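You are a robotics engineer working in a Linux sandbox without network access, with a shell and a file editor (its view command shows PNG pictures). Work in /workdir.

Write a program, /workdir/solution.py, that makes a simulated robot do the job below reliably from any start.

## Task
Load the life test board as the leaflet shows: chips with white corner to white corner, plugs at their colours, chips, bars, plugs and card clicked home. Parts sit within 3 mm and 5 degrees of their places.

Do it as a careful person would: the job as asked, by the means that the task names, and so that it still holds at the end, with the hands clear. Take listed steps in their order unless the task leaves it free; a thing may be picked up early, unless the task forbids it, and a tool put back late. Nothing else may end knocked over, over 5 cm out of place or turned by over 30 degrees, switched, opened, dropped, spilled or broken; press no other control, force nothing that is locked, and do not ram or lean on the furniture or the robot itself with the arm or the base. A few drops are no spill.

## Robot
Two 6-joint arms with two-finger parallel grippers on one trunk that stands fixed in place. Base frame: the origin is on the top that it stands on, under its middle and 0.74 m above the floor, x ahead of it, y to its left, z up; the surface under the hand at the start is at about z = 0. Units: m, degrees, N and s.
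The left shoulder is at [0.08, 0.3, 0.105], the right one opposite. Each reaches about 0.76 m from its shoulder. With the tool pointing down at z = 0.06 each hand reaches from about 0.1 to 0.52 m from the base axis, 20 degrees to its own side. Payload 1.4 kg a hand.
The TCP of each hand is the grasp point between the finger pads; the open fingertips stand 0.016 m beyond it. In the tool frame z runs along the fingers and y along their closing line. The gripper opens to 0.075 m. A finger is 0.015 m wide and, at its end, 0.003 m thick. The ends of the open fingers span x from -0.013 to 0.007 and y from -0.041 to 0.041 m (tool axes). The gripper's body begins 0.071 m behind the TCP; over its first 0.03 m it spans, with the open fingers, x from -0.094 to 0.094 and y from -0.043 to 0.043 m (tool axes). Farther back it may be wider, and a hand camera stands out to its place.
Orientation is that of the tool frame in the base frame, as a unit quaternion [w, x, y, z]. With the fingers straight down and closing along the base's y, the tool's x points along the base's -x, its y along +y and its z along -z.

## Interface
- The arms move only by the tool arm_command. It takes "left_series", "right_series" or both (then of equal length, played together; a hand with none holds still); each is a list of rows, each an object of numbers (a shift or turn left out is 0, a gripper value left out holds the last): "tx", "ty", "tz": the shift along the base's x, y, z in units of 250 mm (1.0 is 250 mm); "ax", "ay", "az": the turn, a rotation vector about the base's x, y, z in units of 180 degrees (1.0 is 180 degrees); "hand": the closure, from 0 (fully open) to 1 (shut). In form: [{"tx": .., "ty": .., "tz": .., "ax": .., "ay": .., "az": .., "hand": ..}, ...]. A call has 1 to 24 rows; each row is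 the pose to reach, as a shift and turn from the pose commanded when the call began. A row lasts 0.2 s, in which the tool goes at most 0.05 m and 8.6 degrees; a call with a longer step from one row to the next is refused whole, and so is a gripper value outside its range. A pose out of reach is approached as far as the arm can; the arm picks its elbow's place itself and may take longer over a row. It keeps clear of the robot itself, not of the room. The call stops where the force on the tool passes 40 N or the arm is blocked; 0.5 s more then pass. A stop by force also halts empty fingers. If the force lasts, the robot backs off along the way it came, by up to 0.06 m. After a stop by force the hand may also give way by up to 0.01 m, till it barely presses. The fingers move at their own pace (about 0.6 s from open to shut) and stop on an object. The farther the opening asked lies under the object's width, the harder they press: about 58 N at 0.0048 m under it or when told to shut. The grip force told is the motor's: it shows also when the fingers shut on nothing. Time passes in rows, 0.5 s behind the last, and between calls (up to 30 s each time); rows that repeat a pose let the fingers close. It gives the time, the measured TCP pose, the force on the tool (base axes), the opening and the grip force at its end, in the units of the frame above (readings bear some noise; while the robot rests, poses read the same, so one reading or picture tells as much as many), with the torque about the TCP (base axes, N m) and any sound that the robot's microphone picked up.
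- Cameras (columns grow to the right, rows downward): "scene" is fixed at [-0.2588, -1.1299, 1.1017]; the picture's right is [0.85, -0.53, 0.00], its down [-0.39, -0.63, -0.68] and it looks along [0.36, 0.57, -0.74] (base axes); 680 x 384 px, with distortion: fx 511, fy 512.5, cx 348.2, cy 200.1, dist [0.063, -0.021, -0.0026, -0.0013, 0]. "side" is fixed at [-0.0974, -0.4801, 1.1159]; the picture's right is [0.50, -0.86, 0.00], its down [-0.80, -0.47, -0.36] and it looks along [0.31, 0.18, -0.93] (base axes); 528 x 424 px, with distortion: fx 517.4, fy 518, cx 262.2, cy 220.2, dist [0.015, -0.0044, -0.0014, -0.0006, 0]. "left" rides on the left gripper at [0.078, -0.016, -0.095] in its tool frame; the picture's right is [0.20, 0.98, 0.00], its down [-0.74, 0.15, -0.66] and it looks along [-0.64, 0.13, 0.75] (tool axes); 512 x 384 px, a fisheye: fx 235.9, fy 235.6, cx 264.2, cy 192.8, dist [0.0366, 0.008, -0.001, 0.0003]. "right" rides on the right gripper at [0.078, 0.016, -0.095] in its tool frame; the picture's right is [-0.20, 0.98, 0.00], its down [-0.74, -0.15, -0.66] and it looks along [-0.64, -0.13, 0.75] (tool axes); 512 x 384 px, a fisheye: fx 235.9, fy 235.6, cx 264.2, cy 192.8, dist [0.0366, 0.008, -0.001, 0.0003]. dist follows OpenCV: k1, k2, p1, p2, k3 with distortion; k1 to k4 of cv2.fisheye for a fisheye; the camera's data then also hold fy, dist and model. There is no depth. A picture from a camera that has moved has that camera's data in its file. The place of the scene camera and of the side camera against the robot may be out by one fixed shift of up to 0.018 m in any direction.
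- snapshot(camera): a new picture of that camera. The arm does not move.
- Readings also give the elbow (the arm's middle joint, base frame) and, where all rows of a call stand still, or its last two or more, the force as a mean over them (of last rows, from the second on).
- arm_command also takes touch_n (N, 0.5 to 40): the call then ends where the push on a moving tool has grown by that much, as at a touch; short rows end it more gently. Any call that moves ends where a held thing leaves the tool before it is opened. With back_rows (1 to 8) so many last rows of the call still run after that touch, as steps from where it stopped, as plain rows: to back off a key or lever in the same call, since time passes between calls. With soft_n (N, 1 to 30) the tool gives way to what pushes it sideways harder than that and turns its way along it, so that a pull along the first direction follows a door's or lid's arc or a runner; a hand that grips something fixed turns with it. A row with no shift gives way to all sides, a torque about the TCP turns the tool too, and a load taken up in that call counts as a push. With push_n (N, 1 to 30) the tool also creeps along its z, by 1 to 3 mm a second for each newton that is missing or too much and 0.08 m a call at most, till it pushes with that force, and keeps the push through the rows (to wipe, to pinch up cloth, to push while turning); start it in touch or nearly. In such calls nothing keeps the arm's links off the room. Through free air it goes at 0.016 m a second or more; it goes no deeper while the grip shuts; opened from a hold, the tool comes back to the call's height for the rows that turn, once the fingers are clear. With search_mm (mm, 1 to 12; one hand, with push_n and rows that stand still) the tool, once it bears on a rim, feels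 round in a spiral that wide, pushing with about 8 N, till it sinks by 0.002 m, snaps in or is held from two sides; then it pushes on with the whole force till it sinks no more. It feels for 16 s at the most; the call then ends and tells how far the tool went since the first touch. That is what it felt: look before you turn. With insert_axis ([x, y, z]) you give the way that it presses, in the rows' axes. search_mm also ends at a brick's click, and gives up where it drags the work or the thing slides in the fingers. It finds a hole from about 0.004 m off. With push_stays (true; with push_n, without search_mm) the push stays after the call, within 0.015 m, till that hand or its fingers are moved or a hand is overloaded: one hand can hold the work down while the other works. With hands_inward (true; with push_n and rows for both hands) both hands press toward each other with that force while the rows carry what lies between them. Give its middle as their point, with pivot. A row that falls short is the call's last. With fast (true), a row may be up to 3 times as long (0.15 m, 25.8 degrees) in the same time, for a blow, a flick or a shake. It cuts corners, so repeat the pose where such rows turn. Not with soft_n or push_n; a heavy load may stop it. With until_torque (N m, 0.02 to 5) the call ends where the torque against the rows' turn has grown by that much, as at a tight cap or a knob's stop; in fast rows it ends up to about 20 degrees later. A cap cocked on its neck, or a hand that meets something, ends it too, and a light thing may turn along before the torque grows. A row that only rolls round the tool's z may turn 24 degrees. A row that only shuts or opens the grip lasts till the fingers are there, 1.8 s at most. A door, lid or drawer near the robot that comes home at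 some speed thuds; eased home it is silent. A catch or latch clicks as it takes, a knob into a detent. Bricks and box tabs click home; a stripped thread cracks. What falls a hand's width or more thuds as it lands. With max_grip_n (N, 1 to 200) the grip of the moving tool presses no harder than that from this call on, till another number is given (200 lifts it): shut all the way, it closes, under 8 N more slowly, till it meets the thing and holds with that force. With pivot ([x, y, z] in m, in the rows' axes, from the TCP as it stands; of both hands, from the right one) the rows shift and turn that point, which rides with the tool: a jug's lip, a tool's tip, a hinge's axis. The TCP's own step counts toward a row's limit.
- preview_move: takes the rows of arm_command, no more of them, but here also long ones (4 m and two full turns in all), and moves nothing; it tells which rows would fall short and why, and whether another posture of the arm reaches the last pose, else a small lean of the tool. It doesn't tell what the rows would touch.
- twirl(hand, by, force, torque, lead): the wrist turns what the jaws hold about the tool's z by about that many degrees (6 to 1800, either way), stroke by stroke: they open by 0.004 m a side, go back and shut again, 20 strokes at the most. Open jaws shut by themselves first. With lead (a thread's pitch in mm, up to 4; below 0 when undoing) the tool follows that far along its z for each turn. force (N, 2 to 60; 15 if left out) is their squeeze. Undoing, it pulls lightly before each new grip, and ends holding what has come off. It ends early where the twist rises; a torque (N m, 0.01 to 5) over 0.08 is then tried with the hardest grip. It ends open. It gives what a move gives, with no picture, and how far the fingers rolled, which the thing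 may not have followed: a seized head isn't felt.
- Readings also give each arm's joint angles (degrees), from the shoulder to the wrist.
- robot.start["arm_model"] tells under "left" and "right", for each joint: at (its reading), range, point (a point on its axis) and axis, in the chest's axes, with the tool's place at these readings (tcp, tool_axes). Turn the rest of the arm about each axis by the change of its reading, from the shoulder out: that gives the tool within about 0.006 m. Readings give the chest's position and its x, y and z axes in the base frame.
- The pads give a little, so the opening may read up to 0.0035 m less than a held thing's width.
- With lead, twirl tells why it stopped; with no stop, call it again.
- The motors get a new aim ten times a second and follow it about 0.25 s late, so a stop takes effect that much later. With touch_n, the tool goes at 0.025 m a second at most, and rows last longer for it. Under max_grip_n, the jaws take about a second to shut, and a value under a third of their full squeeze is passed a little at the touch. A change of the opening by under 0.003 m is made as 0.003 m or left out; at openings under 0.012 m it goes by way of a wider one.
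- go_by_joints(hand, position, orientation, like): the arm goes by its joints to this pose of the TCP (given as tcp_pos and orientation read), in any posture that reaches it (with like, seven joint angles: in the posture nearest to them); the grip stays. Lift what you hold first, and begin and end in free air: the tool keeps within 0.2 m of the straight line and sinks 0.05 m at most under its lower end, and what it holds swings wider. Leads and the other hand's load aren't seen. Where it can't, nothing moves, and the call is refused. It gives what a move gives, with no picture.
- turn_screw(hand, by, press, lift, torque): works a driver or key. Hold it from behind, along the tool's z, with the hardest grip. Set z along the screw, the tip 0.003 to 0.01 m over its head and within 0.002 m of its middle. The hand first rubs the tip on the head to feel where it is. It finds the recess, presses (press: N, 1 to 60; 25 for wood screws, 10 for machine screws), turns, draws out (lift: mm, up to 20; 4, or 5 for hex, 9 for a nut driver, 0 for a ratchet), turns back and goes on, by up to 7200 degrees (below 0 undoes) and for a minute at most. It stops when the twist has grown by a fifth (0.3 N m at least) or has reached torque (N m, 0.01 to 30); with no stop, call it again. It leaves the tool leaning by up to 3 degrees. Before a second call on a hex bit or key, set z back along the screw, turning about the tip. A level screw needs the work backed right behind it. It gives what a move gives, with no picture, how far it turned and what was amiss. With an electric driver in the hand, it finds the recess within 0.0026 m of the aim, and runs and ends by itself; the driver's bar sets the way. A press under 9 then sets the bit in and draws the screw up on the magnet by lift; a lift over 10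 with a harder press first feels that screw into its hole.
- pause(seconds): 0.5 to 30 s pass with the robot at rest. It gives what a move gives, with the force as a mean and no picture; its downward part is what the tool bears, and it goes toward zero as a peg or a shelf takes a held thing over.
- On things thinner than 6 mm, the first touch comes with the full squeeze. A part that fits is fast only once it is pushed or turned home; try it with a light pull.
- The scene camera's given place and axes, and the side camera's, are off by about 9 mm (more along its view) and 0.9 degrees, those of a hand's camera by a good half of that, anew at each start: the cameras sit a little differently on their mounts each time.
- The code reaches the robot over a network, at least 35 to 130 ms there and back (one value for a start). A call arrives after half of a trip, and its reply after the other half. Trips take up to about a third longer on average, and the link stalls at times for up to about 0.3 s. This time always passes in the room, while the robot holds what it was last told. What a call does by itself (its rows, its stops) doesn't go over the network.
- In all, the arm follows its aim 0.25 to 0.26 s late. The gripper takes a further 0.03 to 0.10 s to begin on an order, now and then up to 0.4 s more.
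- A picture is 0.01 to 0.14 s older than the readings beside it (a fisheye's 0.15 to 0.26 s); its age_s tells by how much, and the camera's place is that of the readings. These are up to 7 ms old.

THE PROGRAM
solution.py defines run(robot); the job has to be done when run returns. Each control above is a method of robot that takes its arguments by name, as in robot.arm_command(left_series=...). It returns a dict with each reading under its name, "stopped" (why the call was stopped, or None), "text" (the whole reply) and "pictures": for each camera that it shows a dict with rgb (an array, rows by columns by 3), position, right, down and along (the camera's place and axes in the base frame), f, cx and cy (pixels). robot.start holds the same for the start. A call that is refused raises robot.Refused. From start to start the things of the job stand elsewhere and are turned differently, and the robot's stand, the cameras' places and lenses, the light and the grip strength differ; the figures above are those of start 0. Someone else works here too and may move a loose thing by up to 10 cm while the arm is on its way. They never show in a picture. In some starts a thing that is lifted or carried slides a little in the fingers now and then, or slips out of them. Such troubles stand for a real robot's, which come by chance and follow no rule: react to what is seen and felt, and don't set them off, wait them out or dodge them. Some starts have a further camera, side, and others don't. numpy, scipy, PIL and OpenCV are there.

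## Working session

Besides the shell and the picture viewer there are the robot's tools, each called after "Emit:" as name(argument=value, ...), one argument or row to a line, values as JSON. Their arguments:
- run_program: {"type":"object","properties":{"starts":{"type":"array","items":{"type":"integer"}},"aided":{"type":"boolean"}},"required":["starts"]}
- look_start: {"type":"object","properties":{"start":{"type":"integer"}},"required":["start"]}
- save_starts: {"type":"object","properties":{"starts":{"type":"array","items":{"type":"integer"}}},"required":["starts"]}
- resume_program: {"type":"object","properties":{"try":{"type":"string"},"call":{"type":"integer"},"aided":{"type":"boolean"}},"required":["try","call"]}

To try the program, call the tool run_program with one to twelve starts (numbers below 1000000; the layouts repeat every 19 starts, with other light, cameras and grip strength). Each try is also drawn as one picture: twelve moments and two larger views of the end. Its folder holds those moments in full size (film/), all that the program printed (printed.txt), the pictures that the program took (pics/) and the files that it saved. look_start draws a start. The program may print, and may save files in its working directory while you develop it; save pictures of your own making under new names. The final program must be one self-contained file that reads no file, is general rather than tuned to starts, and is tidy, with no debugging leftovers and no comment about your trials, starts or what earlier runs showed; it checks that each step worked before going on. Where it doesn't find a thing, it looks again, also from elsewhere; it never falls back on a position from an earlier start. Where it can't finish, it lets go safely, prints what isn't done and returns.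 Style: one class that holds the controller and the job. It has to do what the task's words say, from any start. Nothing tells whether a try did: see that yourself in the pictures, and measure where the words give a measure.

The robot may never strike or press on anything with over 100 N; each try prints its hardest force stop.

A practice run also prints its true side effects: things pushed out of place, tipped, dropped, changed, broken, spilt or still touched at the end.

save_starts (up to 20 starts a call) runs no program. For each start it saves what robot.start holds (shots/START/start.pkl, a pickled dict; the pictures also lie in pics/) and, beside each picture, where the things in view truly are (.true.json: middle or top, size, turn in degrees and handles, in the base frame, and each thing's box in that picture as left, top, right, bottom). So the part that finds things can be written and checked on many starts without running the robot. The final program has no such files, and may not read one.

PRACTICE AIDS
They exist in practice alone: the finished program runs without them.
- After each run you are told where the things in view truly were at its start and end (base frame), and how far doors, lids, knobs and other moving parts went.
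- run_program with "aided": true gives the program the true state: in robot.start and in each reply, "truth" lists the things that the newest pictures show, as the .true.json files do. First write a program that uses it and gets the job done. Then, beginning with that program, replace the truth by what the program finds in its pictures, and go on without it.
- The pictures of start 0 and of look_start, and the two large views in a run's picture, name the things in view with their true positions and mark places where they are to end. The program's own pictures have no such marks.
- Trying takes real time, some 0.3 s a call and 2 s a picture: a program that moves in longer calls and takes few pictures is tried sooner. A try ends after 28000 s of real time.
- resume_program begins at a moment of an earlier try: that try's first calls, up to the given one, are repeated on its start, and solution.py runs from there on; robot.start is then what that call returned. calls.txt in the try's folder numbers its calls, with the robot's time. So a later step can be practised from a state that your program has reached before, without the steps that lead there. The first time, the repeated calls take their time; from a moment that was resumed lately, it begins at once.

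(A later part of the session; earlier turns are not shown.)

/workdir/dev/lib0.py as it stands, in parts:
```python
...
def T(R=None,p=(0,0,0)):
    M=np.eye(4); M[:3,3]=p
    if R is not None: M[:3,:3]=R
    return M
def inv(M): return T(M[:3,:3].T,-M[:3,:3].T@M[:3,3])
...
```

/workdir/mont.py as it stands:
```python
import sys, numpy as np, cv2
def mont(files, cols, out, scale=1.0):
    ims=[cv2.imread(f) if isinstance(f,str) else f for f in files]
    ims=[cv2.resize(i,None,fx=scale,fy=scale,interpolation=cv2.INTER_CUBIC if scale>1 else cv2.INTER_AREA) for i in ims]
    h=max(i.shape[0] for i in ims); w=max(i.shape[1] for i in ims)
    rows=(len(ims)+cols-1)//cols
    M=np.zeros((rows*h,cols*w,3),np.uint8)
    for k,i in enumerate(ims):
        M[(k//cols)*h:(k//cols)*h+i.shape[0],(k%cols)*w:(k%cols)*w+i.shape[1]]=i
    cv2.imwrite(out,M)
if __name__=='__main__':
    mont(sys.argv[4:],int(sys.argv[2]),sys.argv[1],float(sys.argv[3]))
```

```bash
cd /workdir; mkdir -p src; cat > src/a_geom.py <<'E'
"""Loads the life test board: chips, heat sinks, clamp bars, load plugs and the pattern card."""
from types import SimpleNamespace as Record

import cv2
import numpy as np
from scipy.optimize import least_squares
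from scipy.spatial import ConvexHull
from scipy.spatial.transform import Rotation

MM = 0.001
DEG = np.pi / 180


# ---------------------------------------------------------------- poses (4 x 4 matrices)

def pose(rotation=None, position=(0, 0, 0)):
    m = np.eye(4)
    m[:3, 3] = position
    if rotation is not None:
        m[:3, :3] = rotation
    return m


def shift(x=0.0, y=0.0, z=0.0):
    return pose(None, (x, y, z))


def turn(axis, degrees):
    i, j = {"x": (1, 2), "y": (2, 0), "z": (0, 1)}[axis]
    m = np.eye(4)
    m[i, i] = m[j, j] = np.cos(degrees * DEG)
    m[j, i] = np.sin(degrees * DEG)
    m[i, j] = -m[j, i]
    return m


def inverse(m):
    return pose(m[:3, :3].T, -m[:3, :3].T @ m[:3, 3])


def apply(m, points):
    return np.asarray(points) @ m[:3, :3].T + m[:3, 3]


def unit(v):
    return v / (np.linalg.norm(v, axis=-1, keepdims=True) + 1e-12)


def from_twist(twist):
    """A pose from a shift and a rotation vector."""
    return pose(cv2.Rodrigues(np.array(twist[3:], float))[0], twist[:3])


def to_twist(m):
    return np.r_[m[:3, 3], Rotation.from_matrix(m[:3, :3]).as_rotvec()]


def heading(m):
    return np.arctan2(m[1, 0], m[0, 0]) / DEG


def wrap(degrees, period=360):
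    return (degrees + period / 2) % period - period / 2


def spread(millimetres, degrees):
    """Standard deviations of a twist."""
    return np.r_[np.broadcast_to(millimetres, 3) * MM, np.broadcast_to(degrees, 3) * DEG]


E
cat > src/b_solid.py <<'E'
# ---------------------------------------------------------------- shapes made of convex solids

def prism(outline, bottom, top, paint):
    """A convex, anticlockwise outline drawn up from bottom to top. All in millimetres."""
    low = np.c_[outline, np.full(len(outline), bottom)] * MM
    high = np.c_[outline, np.full(len(outline), top)] * MM
    normals = unit(np.cross(np.roll(low, -1, 0) - low, [0, 0, 1]))
    planes = np.r_[np.c_[normals, -(normals * low).sum(1)], [[0, 0, 1, -top * MM], [0, 0, -1, bottom * MM]]]
    edges = list(zip(high, np.roll(high, -1, 0)))
    if top - bottom > 0.2:
        edges += list(zip(low, np.roll(low, -1, 0))) + list(zip(low, high))
    return Record(planes=planes, edges=edges, paint=paint, corners=np.r_[low, high])


def box(x, y, width, depth, bottom, top, paint):
    outline = np.array([[-1, -1], [1, -1], [1, 1], [-1, 1]]) * (width / 2, depth / 2) + (x, y)
    return prism(outline, bottom, top, paint)


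def disc(x, y, diameter, bottom, top, paint, sides=8):
    angles = (np.arange(sides) + 0.5) * 2 * np.pi / sides
    radius = diameter / (1 + np.cos(np.pi / sides))
    return prism(np.c_[x + radius * np.cos(angles), y + radius * np.sin(angles)], bottom, top, paint)


def corner_mark(x, y, size, height):
    return prism([[x, y], [x + size, y], [x, y + size]], height, height + 0.05, "white")


def walls(x, y, outer, inner, bottom, top, paint):
    """Four walls round a pocket."""
    thick = (np.array(outer) - inner) / 2
    away = (np.array(outer) + inner) / 4
    return [solid for s in (-1, 1) for solid in (
        box(x + s * away[0], y, thick[0], inner[1], bottom, top, paint),
        box(x, y + s * away[1], outer[0], thick[1], bottom, top, paint))]


def hull(corners, paint):
    """A solid that only hides what lies behind it."""
    corners = np.array(corners) * MM
    return Record(planes=np.unique(ConvexHull(corners).equations.round(7), axis=0), edges=[], paint=paint,
                  corners=corners)


def shape(solids, spacing):
    """Solids joined for ray casting, with points every `spacing` millimetres along their edges."""
    points, tangents, owners = [np.zeros((0, 3))], [np.zeros((0, 3))], []
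    for index, solid in enumerate(solids):
        for a, b in solid.edges:
            count = max(1, int(np.linalg.norm(b - a) / MM / spacing + 0.37))
            points.append(a + np.outer((np.arange(count) + 0.5) / count, b - a))
            tangents.append(np.tile(unit(b - a), (count, 1)))
            owners += [index] * count
    centres = np.array([(s.corners.min(0) + s.corners.max(0)) / 2 for s in solids])
    return Record(solids=solids, points=np.vstack(points), tangents=np.vstack(tangents), owners=np.array(owners),
                  centres=centres, corners=np.vstack([s.corners for s in solids]),
                  radii=np.array([np.linalg.norm(s.corners - c, axis=1).max() for s, c in zip(solids, centres)]))


def cast(scene, rays):
    """What rays from the camera meet first. `scene` lists (shape, pose in the camera's frame)."""
    count = len(rays)
    hit = Record(depth=np.full(count, np.inf), item=np.full(count, -1), solid=np.full(count, -1),
                 paint=np.full(count, -1), normal=np.zeros((count, 3)))
    for item, (body, place) in enumerate(scene):
        origin, local = inverse(place)[:3, 3], rays @ place[:3, :3]
        towards = body.centres - origin
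        near = (towards ** 2).sum(1) - np.maximum(local @ towards.T, 0) ** 2 < body.radii ** 2
        for index, solid in enumerate(body.solids):
            chosen = np.flatnonzero(near[:, index])
            if not len(chosen):
                continue
            slope = local[chosen] @ solid.planes[:, :3].T
            slope[np.abs(slope) < 1e-12] = 1e-12
            reach = -(solid.planes[:, :3] @ origin + solid.planes[:, 3]) / slope
            entering = np.where(slope < 0, reach, -np.inf)
            depth = entering.max(1)
            met = (depth > 0) & (depth < np.where(slope > 0, reach, np.inf).min(1)) & (depth < hit.depth[chosen])
            chosen = chosen[met]
            hit.depth[chosen], hit.item[chosen], hit.solid[chosen] = depth[met], item, index
            hit.paint[chosen] = PAINT_NAMES.index(solid.paint) if solid.paint in PAINTS else -2
            hit.normal[chosen] = solid.planes[entering[met].argmax(1), :3] @ place[:3, :3].T
    return hit


E
cat > dev/models.py <<'E'
BP=dict(pw=310,pd=156,pz=8,bw=300,bd=146,bz=10,pitch=80,sy=15,so=50,si=34,sz=20,sf=14,tri=10,tx=33,ts=15,
        gy=-50,gow=27,god=15,giw=21,gid=9,gz=18,ly=-65,lw=30,ld=8,cx=134,cy=15,cow=14,cod=80,ciw=3,cid=61,cz=22,py=35,ph=65,pdia=4,sx=0)
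def board_shape(P):
    P=Record(**P)
    S=[box(0,0,P.pw,P.pd,0,P.pz,'metal'),box(0,0,P.bw,P.bd,P.pz,P.bz,'green')]
    for k,c in zip((-1,0,1),('red','yellow','white')):
        x=k*P.pitch+P.sx
        S+=walls(x,P.sy,(P.so,P.so),(P.si,P.si),P.bz,P.sz,'brown')+[box(x,P.sy,P.si,P.si,P.bz,P.sf,'brown')]
        S+=[corner_mark(x-P.so/2,P.sy-P.so/2,P.tri,P.sz),corner_mark(x-P.tx,P.sy-P.tx,P.ts,P.bz)]
        S+=walls(x,P.gy,(P.gow,P.god),(P.giw,P.gid),P.bz,P.gz,'dark')
        S+=[box(x,P.ly,P.lw,P.ld,P.bz,P.bz+.05,c)]
        S+=[disc(x,P.sy+s*P.py,P.pdia+.5,P.bz,P.ph,'steel') for s in(-1,1)]
    S+=walls(P.cx,P.cy,(P.cow,P.cod),(P.ciw,P.cid),P.bz,P.cz,'blue')
    return shape(S,3)
E
cat > src/d_vision.py <<'E'
# ---------------------------------------------------------------- pictures

def project(view, points):
    """Pixels of points given in the camera's frame."""
    x, y, z = points[..., 0], points[..., 1], points[..., 2]
    k = view.dist
    if view.fisheye:
        radius = np.hypot(x, y) + 1e-12
        angle = np.arctan2(radius, z)
        a2 = angle * angle
        scale = angle * (1 + a2 * (k[0] + a2 * (k[1] + a2 * (k[2] + a2 * k[3])))) / radius
        x, y = x * scale, y * scale
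    else:
        x, y = x / np.maximum(z, 1e-3), y / np.maximum(z, 1e-3)
        r2 = np.minimum(x * x + y * y, 2.0)
        scale = 1 + r2 * (k[0] + r2 * (k[1] + r2 * k[4]))
        x, y = (x * scale + 2 * k[2] * x * y + k[3] * (r2 + 2 * x * x),
                y * scale + 2 * k[3] * x * y + k[2] * (r2 + 2 * y * y))
    return np.stack([x, y], -1) * view.focal + view.centre


def rays_of(view, pixels):
    """Unit rays in the camera's frame through pixels."""
    aim = flat = (np.asarray(pixels, float) - view.centre) / view.focal
    for _ in range(7):
        if view.fisheye:
            angle = np.linalg.norm(flat, axis=-1, keepdims=True)
            rays = np.concatenate([unit(flat) * np.sin(angle), np.cos(angle)], -1)
        else:
            rays = unit(np.concatenate([flat, np.ones_like(flat[..., :1])], -1))
        flat = flat + 0.9 * (aim - (project(view, rays) - view.centre) / view.focal)
    return rays


def sample(image, pixels, method=cv2.INTER_LINEAR):
    """Values of an image at pixels in an array of any shape; nothing outside it."""
    flat = pixels.reshape(-1, 2).astype(np.float32)
    padded = np.r_[flat, np.zeros((1024 - len(flat) % 1024, 2), np.float32)].reshape(-1, 1024, 2)
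    values = cv2.remap(image, padded, None, method)
    return values.reshape(-1, *image.shape[2:])[:len(flat)].reshape(*pixels.shape[:-1], *image.shape[2:])


def tone(rgb, table):
    """Brightness, red against green and green against blue, all relative to the table's colour."""
    r, g, b = np.moveaxis(np.log(rgb / table + 0.06) - np.log(1.06), -1, 0)
    return np.stack([(r + g + b) / 3, r - g, g - b], -1)


def make_view(picture, place):
    """A picture ready for use, taken by a camera at `place`: each pixel has a share of each paint."""
    rgb = picture["rgb"].astype(np.float32)
    view = Record(rgb=rgb, place=place, focal=np.array([picture["f"], picture.get("fy", picture["f"])]),
                  centre=np.array([picture["cx"], picture["cy"]]), fisheye=picture.get("model") == "fisheye",
                  dist=np.array(picture.get("dist", np.zeros(5))), blockers=[])
    grid = np.stack(np.meshgrid(np.arange(rgb.shape[1]), np.arange(rgb.shape[0])), -1)
    view.usable = np.ones(rgb.shape[:2], np.float32)
    if view.fisheye:
        view.usable[np.linalg.norm(grid - view.centre, axis=-1) > 250] = 0
    view.usable[:2] = view.usable[-2:] = view.usable[:, :2] = view.usable[:, -2:] = 0
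    smooth = cv2.GaussianBlur(rgb, (0, 0), 0.6)
    view.table = table_colour(view, smooth[::4, ::4], grid[::4, ::4])
    tones = tone(smooth, view.table).astype(np.float32)
    shares = np.zeros((len(PAINTS),) + rgb.shape[:2], np.float32)
    for share, shades in zip(shares, PAINTS.values()):
        for middle, width in shades:
            share += (1 + (((tones - np.float32(middle)) / np.float32(width)) ** 2).sum(-1) / 6) ** -4.5
    view.shares = shares / (shares.sum(0) + np.float32(0.002))
    return view


def table_colour(view, rgb, pixels):
    """The commonest tan among the pixels that look at the work area."""
    rays = rays_of(view, pixels) @ view.place[:3, :3].T
    spots = view.place[:3, 3] - rays * (view.place[2, 3] / np.minimum(rays[..., 2:], -1e-3))
    tan = (np.abs(tone(rgb, np.array([1.14, 1, 0.65]) * rgb[..., 1:2] + 1e-3)[..., 1:]) < (0.12, 0.2)).all(-1)
    tan &= rgb[..., 1] > 55
    near = tan & (np.abs(spots[..., 0] - 0.25) < 0.25) & (np.abs(spots[..., 1]) < 0.7)
    colours = rgb[near if near.sum() > 100 else tan if tan.any() else ~tan]
    colour = np.median(colours, 0)
    for _ in range(3):
        close = (np.abs(tone(colours, colour)) < (0.2, 0.05, 0.08)).all(-1)
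        colour = np.median(colours[close], 0) if close.any() else colour
    return colour


def share_of(view, paints, pixels):
    """For each row of pixels, the share of that row's paint."""
    shares = np.zeros(pixels.shape[:-1], np.float32)
    for paint in np.unique(paints[paints >= 0]):
        shares[paints == paint] = sample(view.shares[paint], pixels[paints == paint])
    return shares


def visible_edges(view, body, place, others, clear=2.0):
    """The edge points of a shape that show as a lone step in the picture, with the paint on each side."""
    points = apply(place, body.points)
    pixels = project(view, points)
    along = project(view, points + 1e-4 * body.tangents @ place[:3, :3].T) - pixels
    chosen = np.flatnonzero((sample(view.usable, pixels) > 0.99) & (np.linalg.norm(along, axis=1) > 0.01))
    across = unit(along[chosen])[:, ::-1] * (1, -1)
    probes = pixels[chosen, None] + across[:, None] * np.array([-clear, -0.25, 0.25, clear])[:, None]
    hit = cast([(body, place)] + others + view.blockers, rays_of(view, probes.reshape(-1, 2)))
    depth, item, solid, paint = (v.reshape(-1, 4) for v in (hit.depth, hit.item, hit.solid, hit.paint))
    normal = hit.normal.reshape(-1, 4, 3)
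    alike = (paint[:, 1:] == paint[:, :-1]) & (np.abs(normal[:, 1:] - normal[:, :-1]).sum(-1) < 0.3)
    distance = np.linalg.norm(points[chosen], axis=1)
    own = (item[:, 1:3] == 0) & (solid[:, 1:3] == body.owners[chosen, None])
    good = (own & (np.abs(depth[:, 1:3] - distance[:, None]) < 0.015 * distance[:, None])).any(1)
    good &= (depth[:, 1:3].min(1) > 0.985 * distance) & (paint != -2).all(1) & ~alike[:, 1]
    return Record(index=chosen[good], paints=paint[good][:, 1:3], lone=(alike[:, 0] & alike[:, 2])[good])


def find_edges(view, pixels, across, edges, reach):
    """How far each edge lies from its pixel along `across`, and how clearly it shows there."""
    steps = np.arange(-reach - 2.5, reach + 2.6, 0.5)
    line = pixels[:, None] + across[:, None] * steps[:, None]
    offsets = steps[5:-5]

    def sides(profile):
        means = (profile[:, :-3] + profile[:, 1:-2] + profile[:, 2:-1] + profile[:, 3:]) / 4
        return means[:, :len(offsets)], means[:, -len(offsets):]

    if reach > 2:
        first = sides(share_of(view, edges.paints[:, 0], line))
        second = sides(share_of(view, edges.paints[:, 1], line))
        known = np.maximum((edges.paints >= 0).sum(1, keepdims=True), 1)
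        score = (first[0] - first[1] + second[1] - second[0]) / known
        best = (score * np.exp(-0.5 * (offsets / reach) ** 2)).argmax(1)
        return offsets[best], np.clip(score[np.arange(len(best)), best] - 0.15, 0, 0.5) * 2
    along = across[:, None, ::-1] * (1, -1)
    profile = sum(sample(view.rgb, line + k * along, cv2.INTER_CUBIC) for k in (-1, 0, 1)) / 3
    slope = profile[:, 6:-4] - profile[:, 4:-6] + profile[:, 7:-3] - profile[:, 3:-7]
    strength = np.linalg.norm(slope, axis=-1)
    best = (strength[:, 1:-1] * np.exp(-0.125 * (offsets[1:-1] / reach) ** 2)).argmax(1) + 1
    before, peak, after = (strength[np.arange(len(best)), best + k] for k in (-1, 0, 1))
    found = offsets[best] + 0.25 * (after - before) / np.maximum(2 * peak - before - after, 1e-6)
    clear = (peak >= before) & (peak >= after) & edges.lone
    return np.where(clear, found, 0), clear * np.clip((peak / view.table[1] - 0.08) / 0.3, 0, 1)


def fit(view, body, place, sigma, others=(), reaches=(8, 6, 4, 3, 2, 2, 1.5), prior=None):
    """The pose in the camera's frame that lays a shape's edges on the picture's.

    It starts at `place` and is drawn towards `prior`, of which `sigma` is the spread in the shape's axes.
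    """
    prior = place if prior is None else prior
    edges, result = None, Record(place=place, matched=0.0, count=0, information=np.zeros((6, 6)))
    for step, reach in enumerate(reaches):
        if step % 2 == 0 or edges is None:
            edges = visible_edges(view, body, place, list(others))
        if len(edges.index) < 8:
            return result
        local, tangents = body.points[edges.index], body.tangents[edges.index]
        pixels = project(view, apply(place, local))
        moved = np.stack([project(view, apply(place, local + 1e-5 * e)) - pixels for e in np.eye(3)], -1) / 1e-5
        across = unit(np.einsum("nij,nj->ni", moved, tangents))[:, ::-1] * (1, -1)
        offsets, weights = find_edges(view, pixels, across, edges, reach)
        slope = np.einsum("ni,nij->nj", across, moved)
        jacobian = np.c_[slope, np.cross(local, slope)]
        gap, twist = to_twist(inverse(place) @ prior), np.zeros(6)
        noise = 0.5 if reach <= 2 else 0.35 * reach
        for scale in (3, 2, 1.4, 1, 1):
            errors = offsets - jacobian @ twist
            robust = weights / (1 + (errors / (scale * noise)) ** 2) ** 2 / noise ** 2
            information = jacobian.T @ (jacobian * robust[:, None])
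            twist = np.linalg.solve(information + np.diag(sigma ** -2.0),
                                    jacobian.T @ (robust * offsets) + gap / sigma ** 2)
        place = place @ from_twist(twist)
        agree = (np.abs(errors) < 0.8) & (weights > 0.1)
        telling = edges.lone & (edges.paints[:, 0] != edges.paints[:, 1])
        result = Record(place=place, matched=agree[telling].mean() if telling.any() else 0.0, count=agree.sum(),
                        information=information, edges=edges, pixels=pixels + across * offsets[:, None],
                        across=across, weights=weights, errors=errors)
    return result


def surface_spots(view, body, place, others=(), limit=400):
    """Points on the seen faces of a shape with their paints, and points just outside its outline."""
    pixels = project(view, apply(place, body.corners))
    low, high = pixels.min(0), pixels.max(0)
    rim = 0.12 * np.sqrt((high - low).prod()) + 1
    step = np.sqrt((high - low + 2 * rim).prod() / (2 * limit))
    grid = np.stack(np.meshgrid(*(np.arange(a - rim, b + rim, step) for a, b in zip(low, high))), -1)
    rays = rays_of(view, grid.reshape(-1, 2))
    hit = cast([(body, place)] + list(others), rays)
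    inside = (hit.item == 0) & (hit.paint >= 0)
    size = 2 * int(round(rim / step)) + 1
    around = cv2.dilate(inside.reshape(grid.shape[:2]).astype(np.uint8), np.ones((size, size), np.uint8))
    outside = (around.ravel() > 0) & (hit.item < 0)
    back = inverse(place)
    return Record(points=apply(back, rays[inside] * hit.depth[inside, None]), paints=hit.paint[inside],
                  outside=apply(back, rays[outside] * np.linalg.norm(apply(place, body.corners.mean(0)))))


E
cat > src/c_models.py <<'E'
# Each paint has one or more shades: the middle and the width of its tone (see `tone`).
PAINTS = {
    "table": [((-0.05, 0, 0), (0.2, 0.035, 0.05))],
    "green": [((-0.9, -0.6, 0.0), (0.3, 0.2, 0.15)), ((-0.3, -0.3, -0.2), (0.2, 0.08, 0.08))],
    "metal": [((0.05, -0.15, -0.27), (0.25, 0.04, 0.06))],
    "brown": [((-0.65, 0.33, 0.08), (0.3, 0.08, 0.12))],
    "blue": [((-0.6, -0.65, -0.8), (0.5, 0.2, 0.2))],
    "dark": [((-1.2, -0.08, -0.2), (0.35, 0.06, 0.12))],
    "white": [((0.42, -0.08, -0.2), (0.15, 0.035, 0.06))],
    "red": [((-0.5, 0.95, -0.2), (0.3, 0.18, 0.12))],
    "yellow": [((-0.1, 0.13, 0.85), (0.3, 0.07, 0.22))],
    "orange": [((-0.2, 0.55, 0.45), (0.35, 0.09, 0.15))],
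    "purple": [((-0.6, 0.1, -0.38), (0.25, 0.06, 0.08))],
}
PAINT_NAMES = list(PAINTS)


E
cat > pre.py <<'E'
import sys,glob,pickle,time,json; sys.path.insert(0,'/workdir')
for _f in sorted(glob.glob('/workdir/src/[a-z]_*.py')): exec(compile(open(_f).read(),_f,'exec'))
from mont import mont
np.set_printoptions(precision=3,suppress=True,linewidth=170)
def camT(p):
    R=np.c_[p['right'],p['down'],p['along']]; U,_,V=np.linalg.svd(R); return pose(U@V,p['position'])
PCOL=dict(table=(150,130,90),green=(0,160,0),metal=(160,190,190),brown=(130,60,20),blue=(0,60,255),dark=(0,0,0),white=(255,255,255),red=(255,0,0),yellow=(255,255,0),orange=(255,130,0),purple=(200,0,200),paper=(200,200,160))
def paintimg(v):
    C=np.array([PCOL[n] for n in PAINT_NAMES],float)
    return (np.einsum('khw,kc->hwc',v.shares,C)+(1-v.shares.sum(0))[...,None]*np.array([0,255,255])).astype(np.uint8)[:,:,::-1]
def draw(v,items,sc=2,im=None,others=()):
    if im is None: im=cv2.resize((255*(v.rgb[:,:,::-1]/255)**.8).astype(np.uint8),None,fx=sc,fy=sc,interpolation=cv2.INTER_CUBIC)
    for k,(b,pl) in enumerate(items):
        e=visible_edges(v,b,pl,[x for j,x in enumerate(items) if j!=k]+list(others))
        for u,l in zip(project(v,apply(pl,b.points[e.index])),e.lone):
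            cv2.circle(im,tuple(int(t) for t in np.round(((u+.5)*sc-.5)*16)),14,(255,0,255) if l else (255,255,0),-1,cv2.LINE_AA,4)
    return im
E
cat > tmp/t.py <<'E'
exec(open("pre.py").read());exec(open('dev/models.py').read())
L=pickle.load(open('runs/004_start12/log.pkl','rb'))
B=shift(.25,-.045,0)@turn('z',-90)
b=board_shape(BP);print(len(b.points))
ims=[]
for i in (8,38,2):
    t=time.time();v=make_view(L[i]['pic'],camT(L[i]['pic']));t1=time.time()
    r=fit(v,b,inverse(v.place)@B,spread(15,5),reaches=(25,20,15,10,8,6,4,3,2,2,1.5))
    print(t1-t,time.time()-t1,v.table,r.matched,r.count,to_twist(v.place@r.place))
    ims+=[draw(v,[(b,r.place)])[:560],cv2.resize(paintimg(v),None,fx=2,fy=2)[:560]]
mont(ims,2,'tmp/a.png')
E
python3 tmp/t.py
```

```text
4374
0.12226653099060059 0.2535097599029541 [147.307 130.338  85.086] 0.6846846846846847 666 [ 0.235 -0.041  0.007  0.035 -0.004 -1.48 ]
0.10514020919799805 0.24972772598266602 [128.34  111.756  72.113] 0.723092998955068 800 [ 0.239 -0.045  0.006  0.019  0.062 -1.612]
0.0916740894317627 0.2519664764404297 [169.722 150.221  98.449] 0.6656017039403621 757 [ 0.233 -0.043  0.009 -0.007  0.027 -1.477]
```

View /workdir/tmp/a.png

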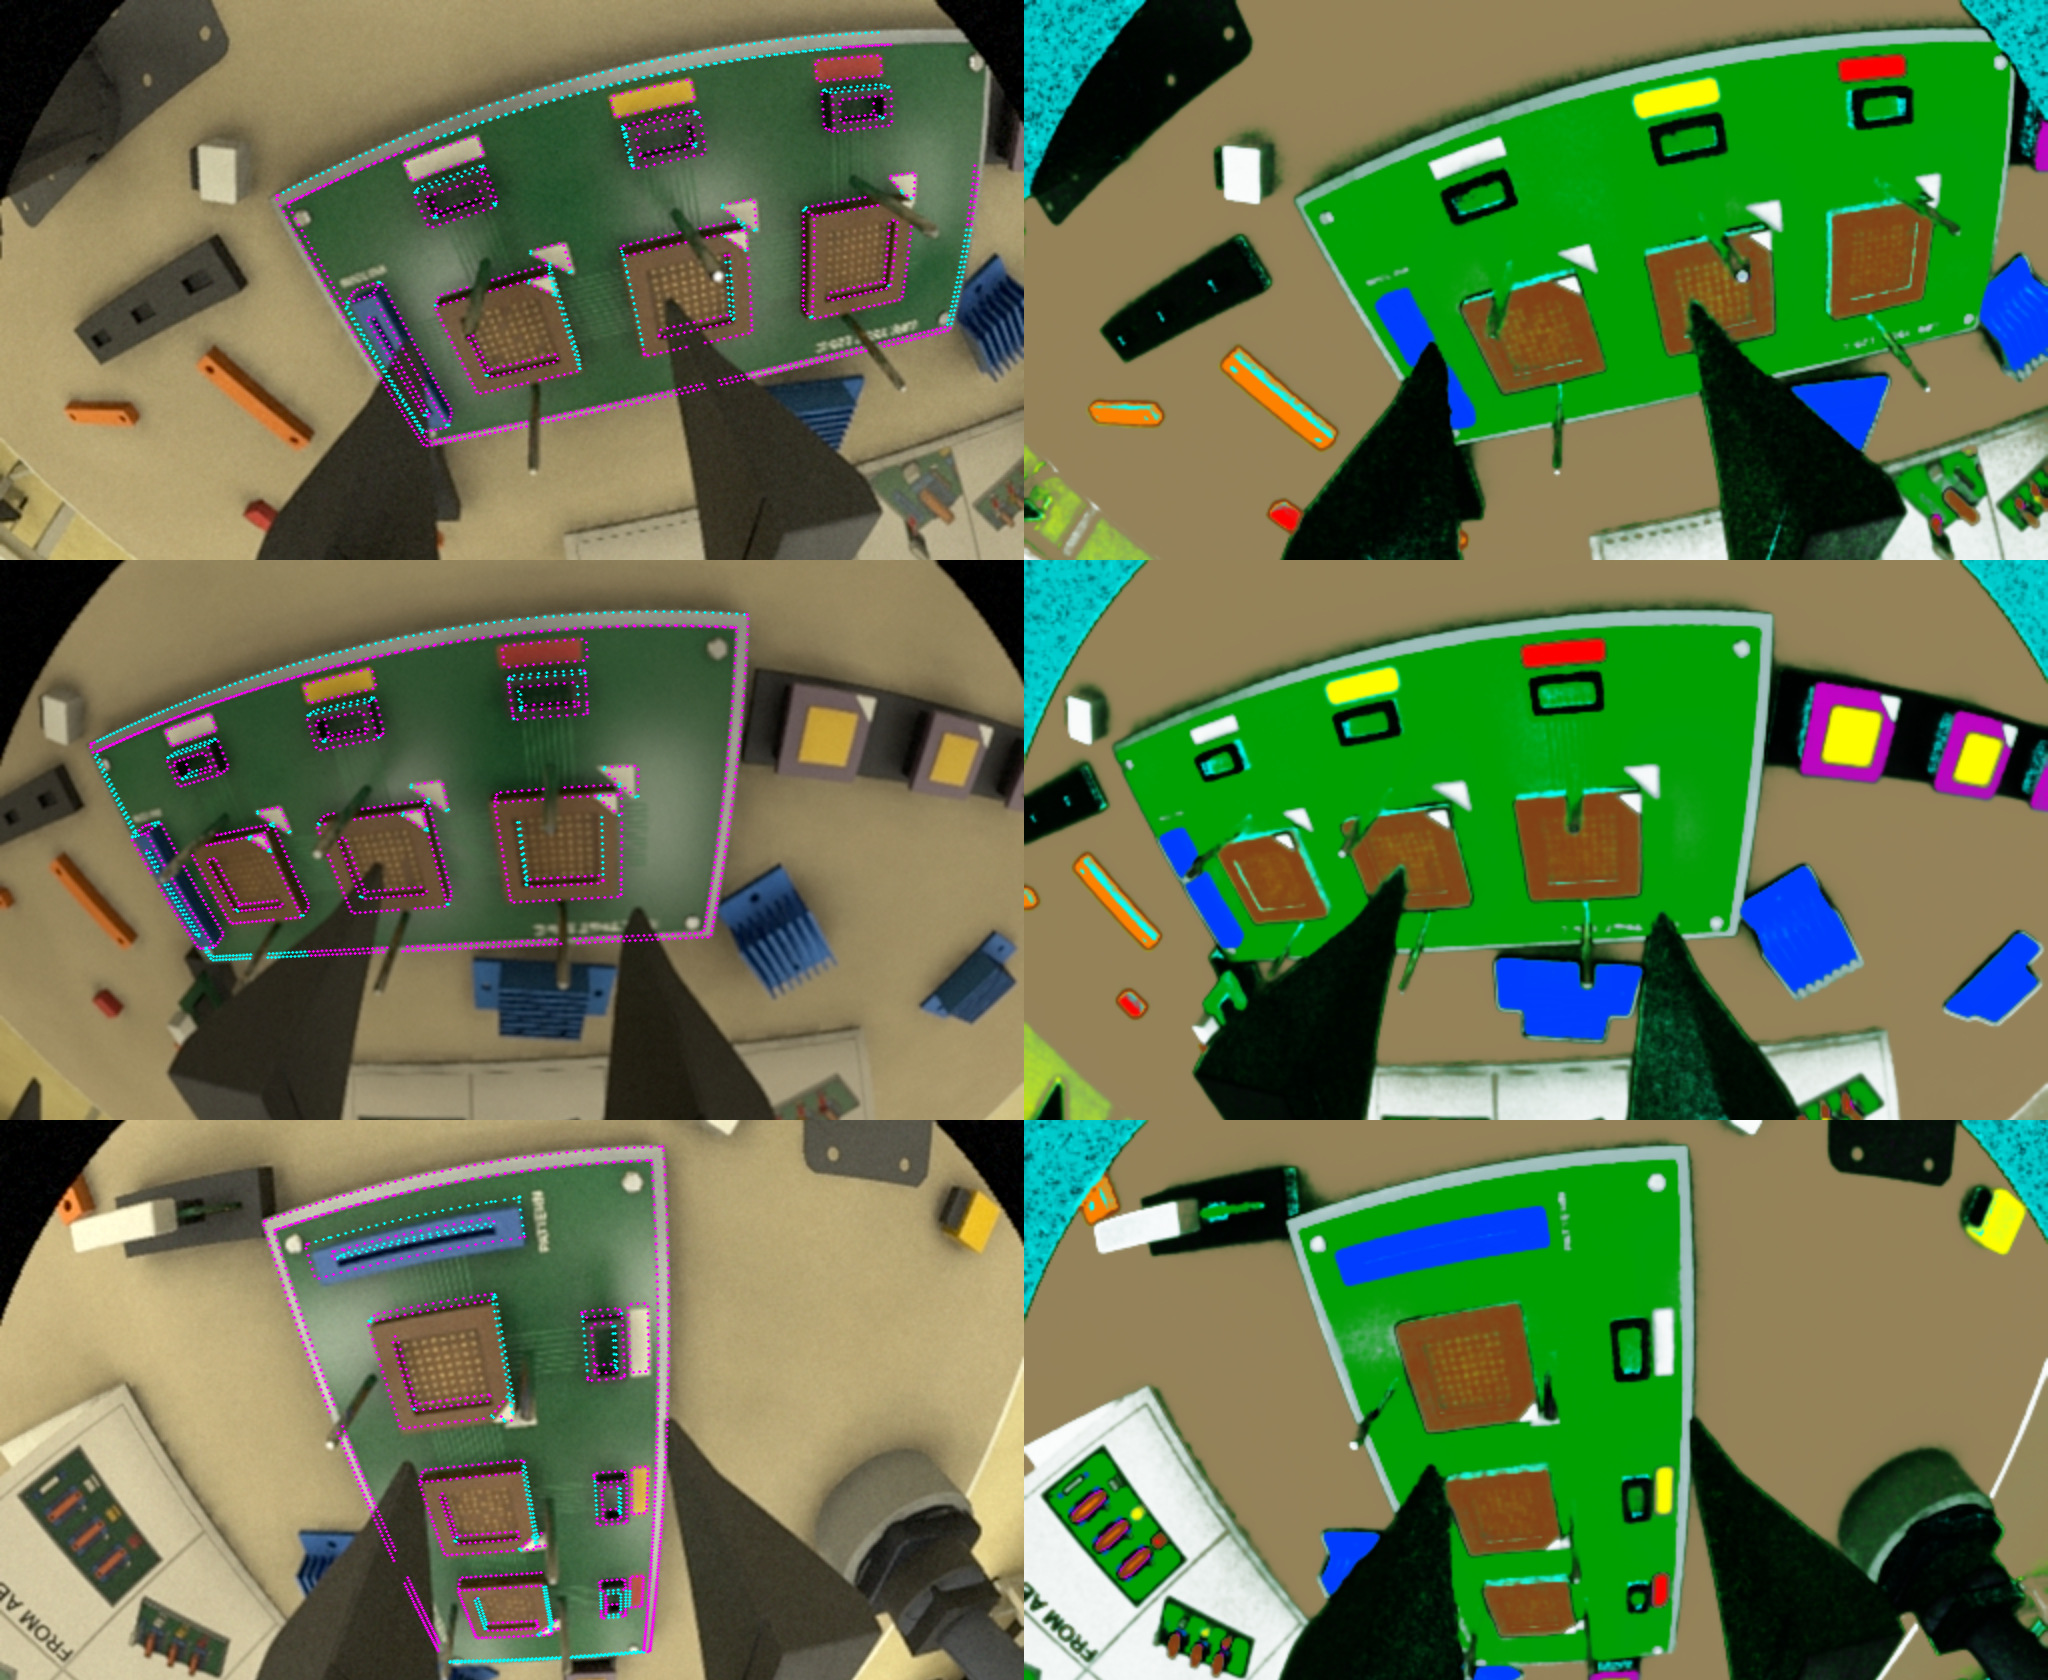

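```bash
cd /workdir; cat > dev/ba.py <<'E'
def bundle(views,places,build,P,free,iters=6,sigma=None,others=None,intr=False,verbose=True,reach0=(3,3,2,2),fixed=False):
    """dims calibration: each view has own pose"""
    P=dict(P)
    sigma=spread(20,6) if sigma is None else sigma
    for it in range(iters):
        b=build(P); db=[]
        for k in free:
            Q=dict(P);Q[k]+=1e-5; db.append((build(Q).points-b.points)/1e-5)
        n=len(free)+(4 if intr else 0)
        H=np.eye(n)*1/9.;g=np.zeros(n);ms=[];es=[]
        for i,v in enumerate(views):
            oth=others[i] if others else ()
            rs=reach0 if it<2 else (2,1.5,1.5)
            if it==0: rs=reach0[:2]+(3,)
            r=fit(v,b,places[i],sigma,oth,reaches=rs,prior=places[i])
            if r.count<8: continue
            if not fixed: places[i]=r.place
            pl=places[i]
            X=b.points[r.edges.index];px=project(v,apply(pl,X))
            e=((r.pixels-px)*r.across).sum(1)
            mv=np.stack([project(v,apply(pl,X+1e-5*a))-px for a in np.eye(3)],-1)/1e-5
            sl=np.einsum('ni,nij->nj',r.across,mv);Jp=np.c_[sl,np.cross(X,sl)]
            Jd=np.stack([(sl*d[r.edges.index]).sum(1) for d in db],1) if db else np.zeros((len(X),0))
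            if intr:
                u=(px-v.centre)/v.focal
                Jd=np.c_[Jd,r.across*u,r.across]
            w=r.weights/(1+(e/(2.5 if it<1 else 1.2 if it<3 else .6))**2)**2*4
            A=Jp.T@(Jp*w[:,None])+np.diag(sigma**-2.)*(1e9 if fixed else 1);Bm=Jp.T@(Jd*w[:,None]);Ai=np.linalg.inv(A)
            H+=Jd.T@(Jd*w[:,None])-Bm.T@Ai@Bm; g+=Jd.T@(w*e)-Bm.T@Ai@(Jp.T@(w*e))
            ms.append(r.matched);es.append(np.median(np.abs(e[r.weights>.3])))
        d=np.linalg.solve(H,g);sd=np.sqrt(np.diag(np.linalg.inv(H)))
        for k,x in zip(free,d): P[k]+=x
        if intr:
            for v in views: v.focal=v.focal+d[-4:-2];v.centre=v.centre+d[-2:]
        if verbose: print(it,'matched %.2f min %.2f mederr %.3f'%(np.mean(ms),np.min(ms),np.mean(es)))
    print(' '.join(f'{k}={P[k]:.2f}({s:.2f})' for k,s in zip(free,sd)))
    if intr: print(views[0].focal,views[0].centre,sd[-4:])
    return P
E
cat > tmp/t.py <<'E'
exec(open("pre.py").read());exec(open('dev/models.py').read());exec(open('dev/ba.py').read())
L=pickle.load(open('runs/004_start12/log.pkl','rb'))
B=shift(.237,-.043,0.005)@turn('z',-89)
BP.update(cx=130)
b=board_shape(BP)
out={}
for cam,idx in (('right',list(range(14))),('left',[36,37,38,39,40])):
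    V=[];PL=[]
    for i in idx:
        v=make_view(L[i]['pic'],camT(L[i]['pic']))
        r=fit(v,b,inverse(v.place)@B,spread(15,5),reaches=(25,25,20,15,10,8,6,4,3,2,2,1.5))
        print(i,round(r.matched,2),end='; ')
        if r.matched>.4: V.append(v);PL.append(r.place);out[i]=(len(PL)-1,PL)
    free=[k for k in BP if k not in('pitch','bz','py','ph','pdia')]
    P=bundle(V,PL,board_shape,BP,free,iters=6,verbose=False)
    if cam=='right': BP=P;b=board_shape(P);cv2.imwrite('tmp/a.png',draw(V[9],[(b,PL[9])],4)[:950,350:])
    P=bundle(V,list(PL),board_shape,P,free,iters=3,intr=True,reach0=(2,2))
pickle.dump({i:pl[k] for i,(k,pl) in out.items()},open('tmp/pl12.pkl','wb'))
E
python3 tmp/t.py
```

```text
0 0.76; 1 0.69; 2 0.68; 3 0.63; 4 0.72; 5 0.7; 6 0.64; 7 0.66; 8 0.64; 9 0.7; 10 0.67; 11 0.68; 12 0.45; 13 0.76; pw=318.16(0.14) pd=158.07(0.07) pz=7.38(0.05) bw=307.29(0.13) bd=147.44(0.05) sy=16.18(0.03) so=51.80(0.02) si=34.93(0.06) sz=18.53(0.04) sf=14.75(0.07) tri=10.10(0.07) tx=34.27(0.03) ts=15.80(0.08) gy=-50.85(0.03) gow=27.69(0.07) god=15.72(0.06) giw=20.98(0.08) gid=8.94(0.05) gz=17.60(0.06) ly=-65.86(0.03) lw=30.42(0.08) ld=8.40(0.04) cx=133.84(0.06) cy=16.06(0.05) cow=13.94(0.04) cod=79.62(0.10) ciw=2.72(0.05) cid=60.89(0.20) cz=19.84(0.06) sx=-0.20(0.06)
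0 matched 0.78 min 0.57 mederr 0.404
1 matched 0.64 min 0.35 mederr 0.234
2 matched 0.76 min 0.38 mederr 0.157
pw=318.33(0.18) pd=158.10(0.07) pz=7.06(0.06) bw=307.27(0.17) bd=147.45(0.06) sy=16.28(0.03) so=51.69(0.03) si=34.47(0.08) sz=18.32(0.05) sf=14.81(0.10) tri=9.94(0.08) tx=34.27(0.03) ts=15.65(0.09) gy=-50.82(0.03) gow=27.44(0.07) god=15.66(0.06) giw=21.05(0.08) gid=9.05(0.05) gz=17.47(0.07) ly=-65.87(0.03) lw=30.43(0.08) ld=8.38(0.04) cx=133.82(0.08) cy=16.20(0.05) cow=14.07(0.04) cod=79.55(0.10) ciw=2.74(0.05) cid=61.00(0.23) cz=19.64(0.06) sx=-0.29(0.08)
[234.739 234.146] [264.281 190.291] [0.237 0.286 0.38  0.347]
36 0.91; 37 0.76; 38 0.92; 39 0.8; 40 0.85; pw=315.82(0.32) pd=156.83(0.15) pz=8.89(0.12) bw=305.71(0.28) bd=147.39(0.09) sy=16.23(0.05) so=51.92(0.04) si=34.89(0.10) sz=18.66(0.07) sf=14.59(0.11) tri=10.60(0.13) tx=34.33(0.05) ts=16.10(0.13) gy=-50.81(0.05) gow=27.71(0.10) god=15.77(0.08) giw=20.80(0.14) gid=8.85(0.08) gz=17.53(0.08) ly=-65.82(0.06) lw=30.67(0.13) ld=8.59(0.07) cx=134.69(0.25) cy=16.14(0.15) cow=13.14(0.28) cod=79.42(0.28) ciw=2.57(2.96) cid=61.20(1.16) cz=19.18(0.14) sx=1.11(0.14)
0 matched 0.71 min 0.63 mederr 0.393
1 matched 0.50 min 0.40 mederr 0.256
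2 matched 0.38 min 0.27 mederr 0.258
pw=315.78(0.57) pd=157.28(0.28) pz=9.26(0.17) bw=307.14(0.52) bd=148.84(0.21) sy=17.11(0.12) so=51.08(0.10) si=33.63(0.54) sz=18.11(0.13) sf=15.24(3.00) tri=10.58(0.25) tx=34.30(0.13) ts=14.53(0.30) gy=-50.61(0.10) gow=26.63(0.19) god=15.98(0.10) giw=21.13(0.31) gid=9.03(0.11) gz=17.76(0.14) ly=-66.05(0.11) lw=31.05(0.42) ld=8.78(0.10) cx=133.28(0.49) cy=17.10(0.25) cow=10.83(0.84) cod=80.18(0.46) ciw=2.59(3.00) cid=58.99(2.69) cz=19.44(0.19) sx=1.27(0.20)
[233.904 230.87 ] [262.756 190.648] [0.723 0.861 1.061 0.93 ]
```

View /workdir/tmp/a.png

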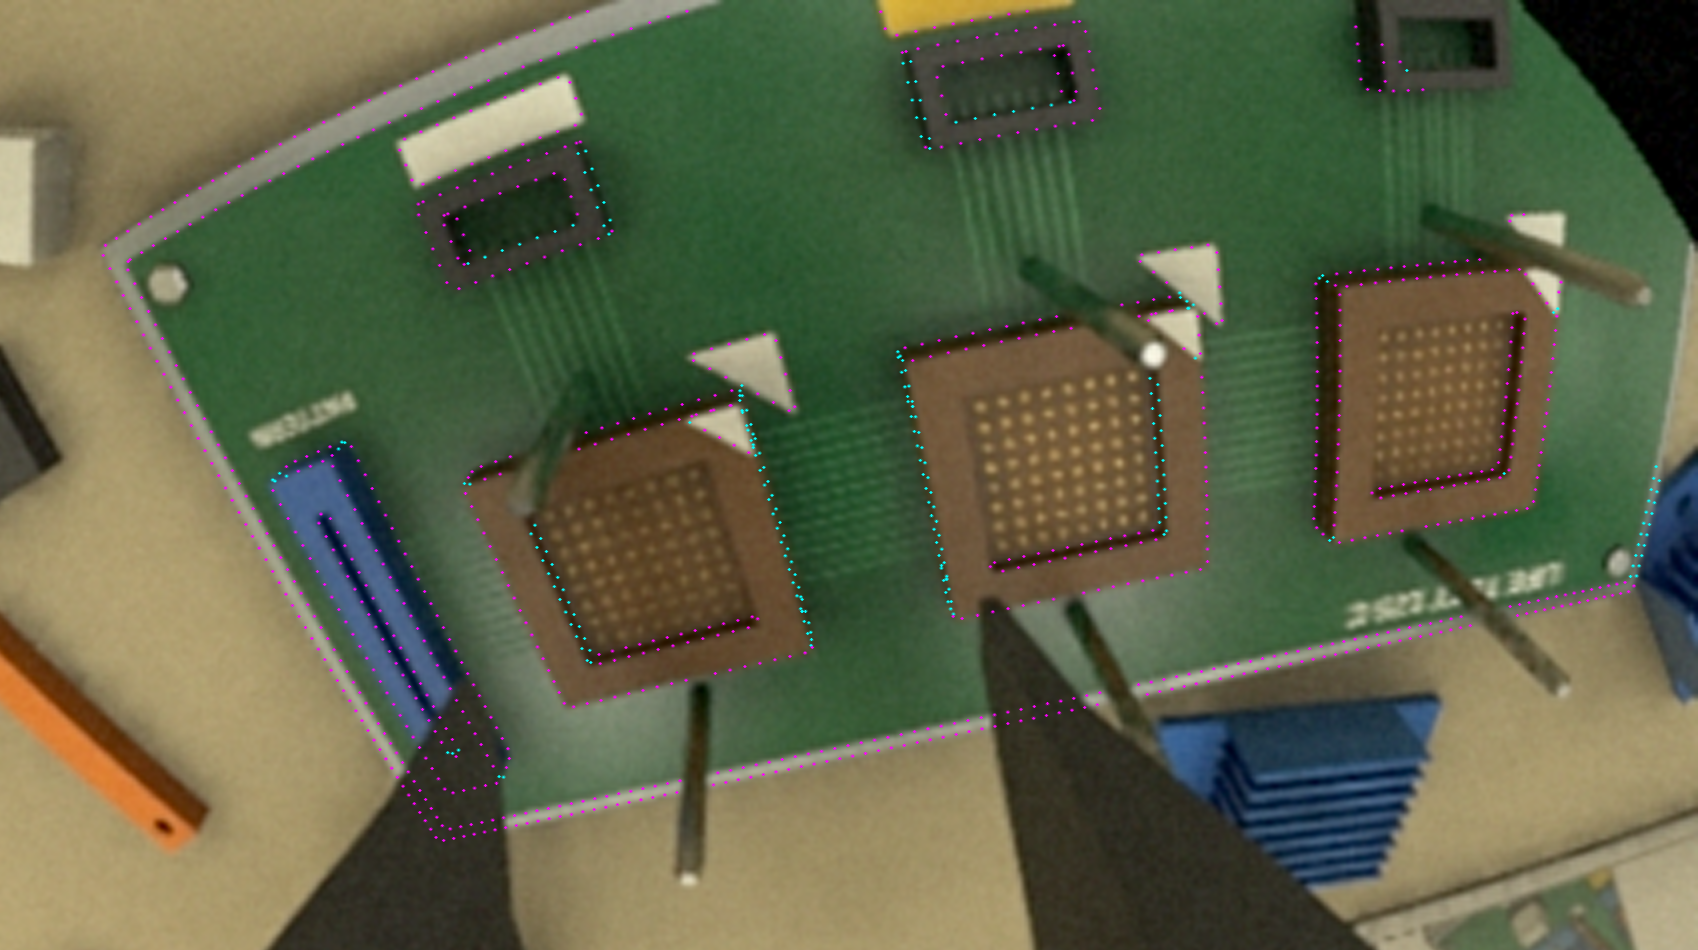

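```bash
cd /workdir; python3 - <<'E'
s=open('dev/ba.py').read()
s=s.replace("n=len(free)+(4 if intr else 0)","n=len(free)+(5 if intr else 0)")
s=s.replace("Jd=np.c_[Jd,r.across*u,r.across]","Jd=np.c_[Jd,(r.across*u*v.focal).sum(1)*(u**2).sum(1)*.01*(intr>1),r.across*u,r.across]")
s=s.replace("v.centre=v.centre+d[-2:]","v.centre=v.centre+d[-2:];v.dist=v.dist+np.array([d[-5]*.01,0,0,0])")
s=s.replace("rs=reach0 if it<2 else (2,1.5,1.5)","rs=reach0 if it<iters//2 else (2,1.5,1.5)")
s=s.replace("(2.5 if it<1 else 1.2 if it<3 else .6)","(2.5 if it<iters//4 else 1.2 if it<iters*.7 else .6)")
s=s.replace("print(views[0].focal,views[0].centre,sd[-4:])","print(views[0].focal,views[0].centre,views[0].dist,sd[-5:])")
s=s.replace("if verbose: print","if verbose or it==iters-1: print")
open('dev/ba.py','w').write(s)
s=open('dev/models.py').read()
s=s.replace("box(0,0,P.pw,P.pd,0,P.pz,'metal')","box(0,0,P.pw,P.pd,P.p0,P.pz,'metal')").replace("sx=0)","sx=0,p0=0)\nBP.update(pw=316,pd=158,bw=306,bd=148,sy=16,so=52,si=35,sz=18.5,tx=34,ts=16,gy=-51,gow=28,god=16,ly=-66,cx=134,cy=16,cz=20)")
open('dev/models.py','w').write(s)
E
cat > tmp/t.py <<'E'
exec(open("pre.py").read());exec(open('dev/models.py').read());exec(open('dev/ba.py').read())
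L=pickle.load(open('runs/004_start12/log.pkl','rb'))
PL0=pickle.load(open('tmp/pl12.pkl','rb'))
for cam,idx in (('right',list(range(14))),('left',[36,37,38,39,40])):
  for intr in (1,2):
    V=[make_view(L[i]['pic'],camT(L[i]['pic'])) for i in idx];PL=[PL0[i] for i in idx]
    free=[k for k in BP if k not in('pitch','bz','py','ph','pdia')]
    P=bundle(V,PL,board_shape,BP,free,iters=12,intr=intr,verbose=False,reach0=(3,2,2))
    if cam=='right' and intr==1: cv2.imwrite('tmp/a.png',draw(V[9],[(board_shape(P),PL[9])],4)[:950,350:])
E
python3 tmp/t.py
```

```text
11 matched 0.87 min 0.62 mederr 0.105
pw=318.64(0.15) pd=158.37(0.06) pz=7.16(0.05) bw=307.60(0.14) bd=147.52(0.06) sy=16.20(0.03) so=51.82(0.02) si=34.93(0.06) sz=18.52(0.04) sf=14.74(0.07) tri=10.09(0.07) tx=34.29(0.03) ts=15.81(0.08) gy=-50.84(0.03) gow=27.70(0.06) god=15.74(0.06) giw=20.97(0.08) gid=8.96(0.05) gz=17.66(0.06) ly=-65.88(0.03) lw=30.42(0.08) ld=8.41(0.04) cx=133.95(0.07) cy=16.10(0.05) cow=13.95(0.04) cod=79.62(0.10) ciw=2.73(0.05) cid=60.92(0.21) cz=19.83(0.06) sx=-0.10(0.06) p0=7.05(3.00)
[235.426 234.926] [264.898 192.053] [ 0.037  0.008 -0.001  0.   ] [3.    0.218 0.264 0.365 0.319]
11 matched 0.87 min 0.62 mederr 0.105
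pw=318.67(0.15) pd=158.38(0.07) pz=7.15(0.05) bw=307.62(0.14) bd=147.53(0.06) sy=16.20(0.03) so=51.82(0.02) si=34.93(0.06) sz=18.53(0.04) sf=14.75(0.07) tri=10.09(0.07) tx=34.29(0.03) ts=15.82(0.08) gy=-50.85(0.03) gow=27.70(0.06) god=15.76(0.06) giw=20.97(0.08) gid=8.96(0.05) gz=17.66(0.06) ly=-65.89(0.03) lw=30.42(0.08) ld=8.41(0.04) cx=133.95(0.07) cy=16.10(0.05) cow=13.94(0.04) cod=79.63(0.10) ciw=2.74(0.05) cid=60.91(0.21) cz=19.84(0.06) sx=-0.08(0.06) p0=7.06(3.00)
[235.187 234.604] [264.987 192.053] [ 0.037  0.008 -0.001  0.   ] [0.065 0.357 0.477 0.372 0.319]
11 matched 0.87 min 0.81 mederr 0.111
pw=318.96(0.70) pd=158.46(0.13) pz=7.38(0.11) bw=307.27(0.69) bd=147.62(0.11) sy=16.13(0.06) so=51.99(0.05) si=34.83(0.11) sz=18.57(0.07) sf=14.49(0.11) tri=10.67(0.13) tx=34.39(0.05) ts=16.10(0.13) gy=-50.96(0.06) gow=27.70(0.10) god=15.76(0.08) giw=20.79(0.14) gid=8.81(0.09) gz=17.50(0.08) ly=-66.00(0.06) lw=30.72(0.12) ld=8.58(0.07) cx=134.53(0.39) cy=16.09(0.15) cow=14.20(0.26) cod=79.56(0.28) ciw=3.71(0.26) cid=60.99(0.67) cz=19.17(0.14) sx=0.38(0.35) p0=3.54(3.00)
[234.165 233.658] [263.232 191.372] [ 0.037  0.008 -0.001  0.   ] [3.    0.436 0.55  0.63  0.63 ]
11 matched 0.86 min 0.80 mederr 0.110
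pw=319.01(0.70) pd=158.51(0.14) pz=7.34(0.11) bw=307.31(0.69) bd=147.64(0.11) sy=16.14(0.06) so=51.99(0.05) si=34.83(0.11) sz=18.61(0.08) sf=14.52(0.11) tri=10.68(0.13) tx=34.39(0.06) ts=16.09(0.13) gy=-50.94(0.06) gow=27.70(0.10) god=15.76(0.08) giw=20.78(0.14) gid=8.80(0.09) gz=17.54(0.09) ly=-66.01(0.06) lw=30.71(0.12) ld=8.58(0.07) cx=134.52(0.39) cy=16.11(0.15) cow=14.19(0.26) cod=79.54(0.28) ciw=3.69(0.27) cid=60.97(0.68) cz=19.17(0.14) sx=0.36(0.34) p0=3.64(3.00)
[233.263 232.247] [262.978 191.479] [ 0.039  0.008 -0.001  0.   ] [0.149 0.74  1.092 0.635 0.638]
```

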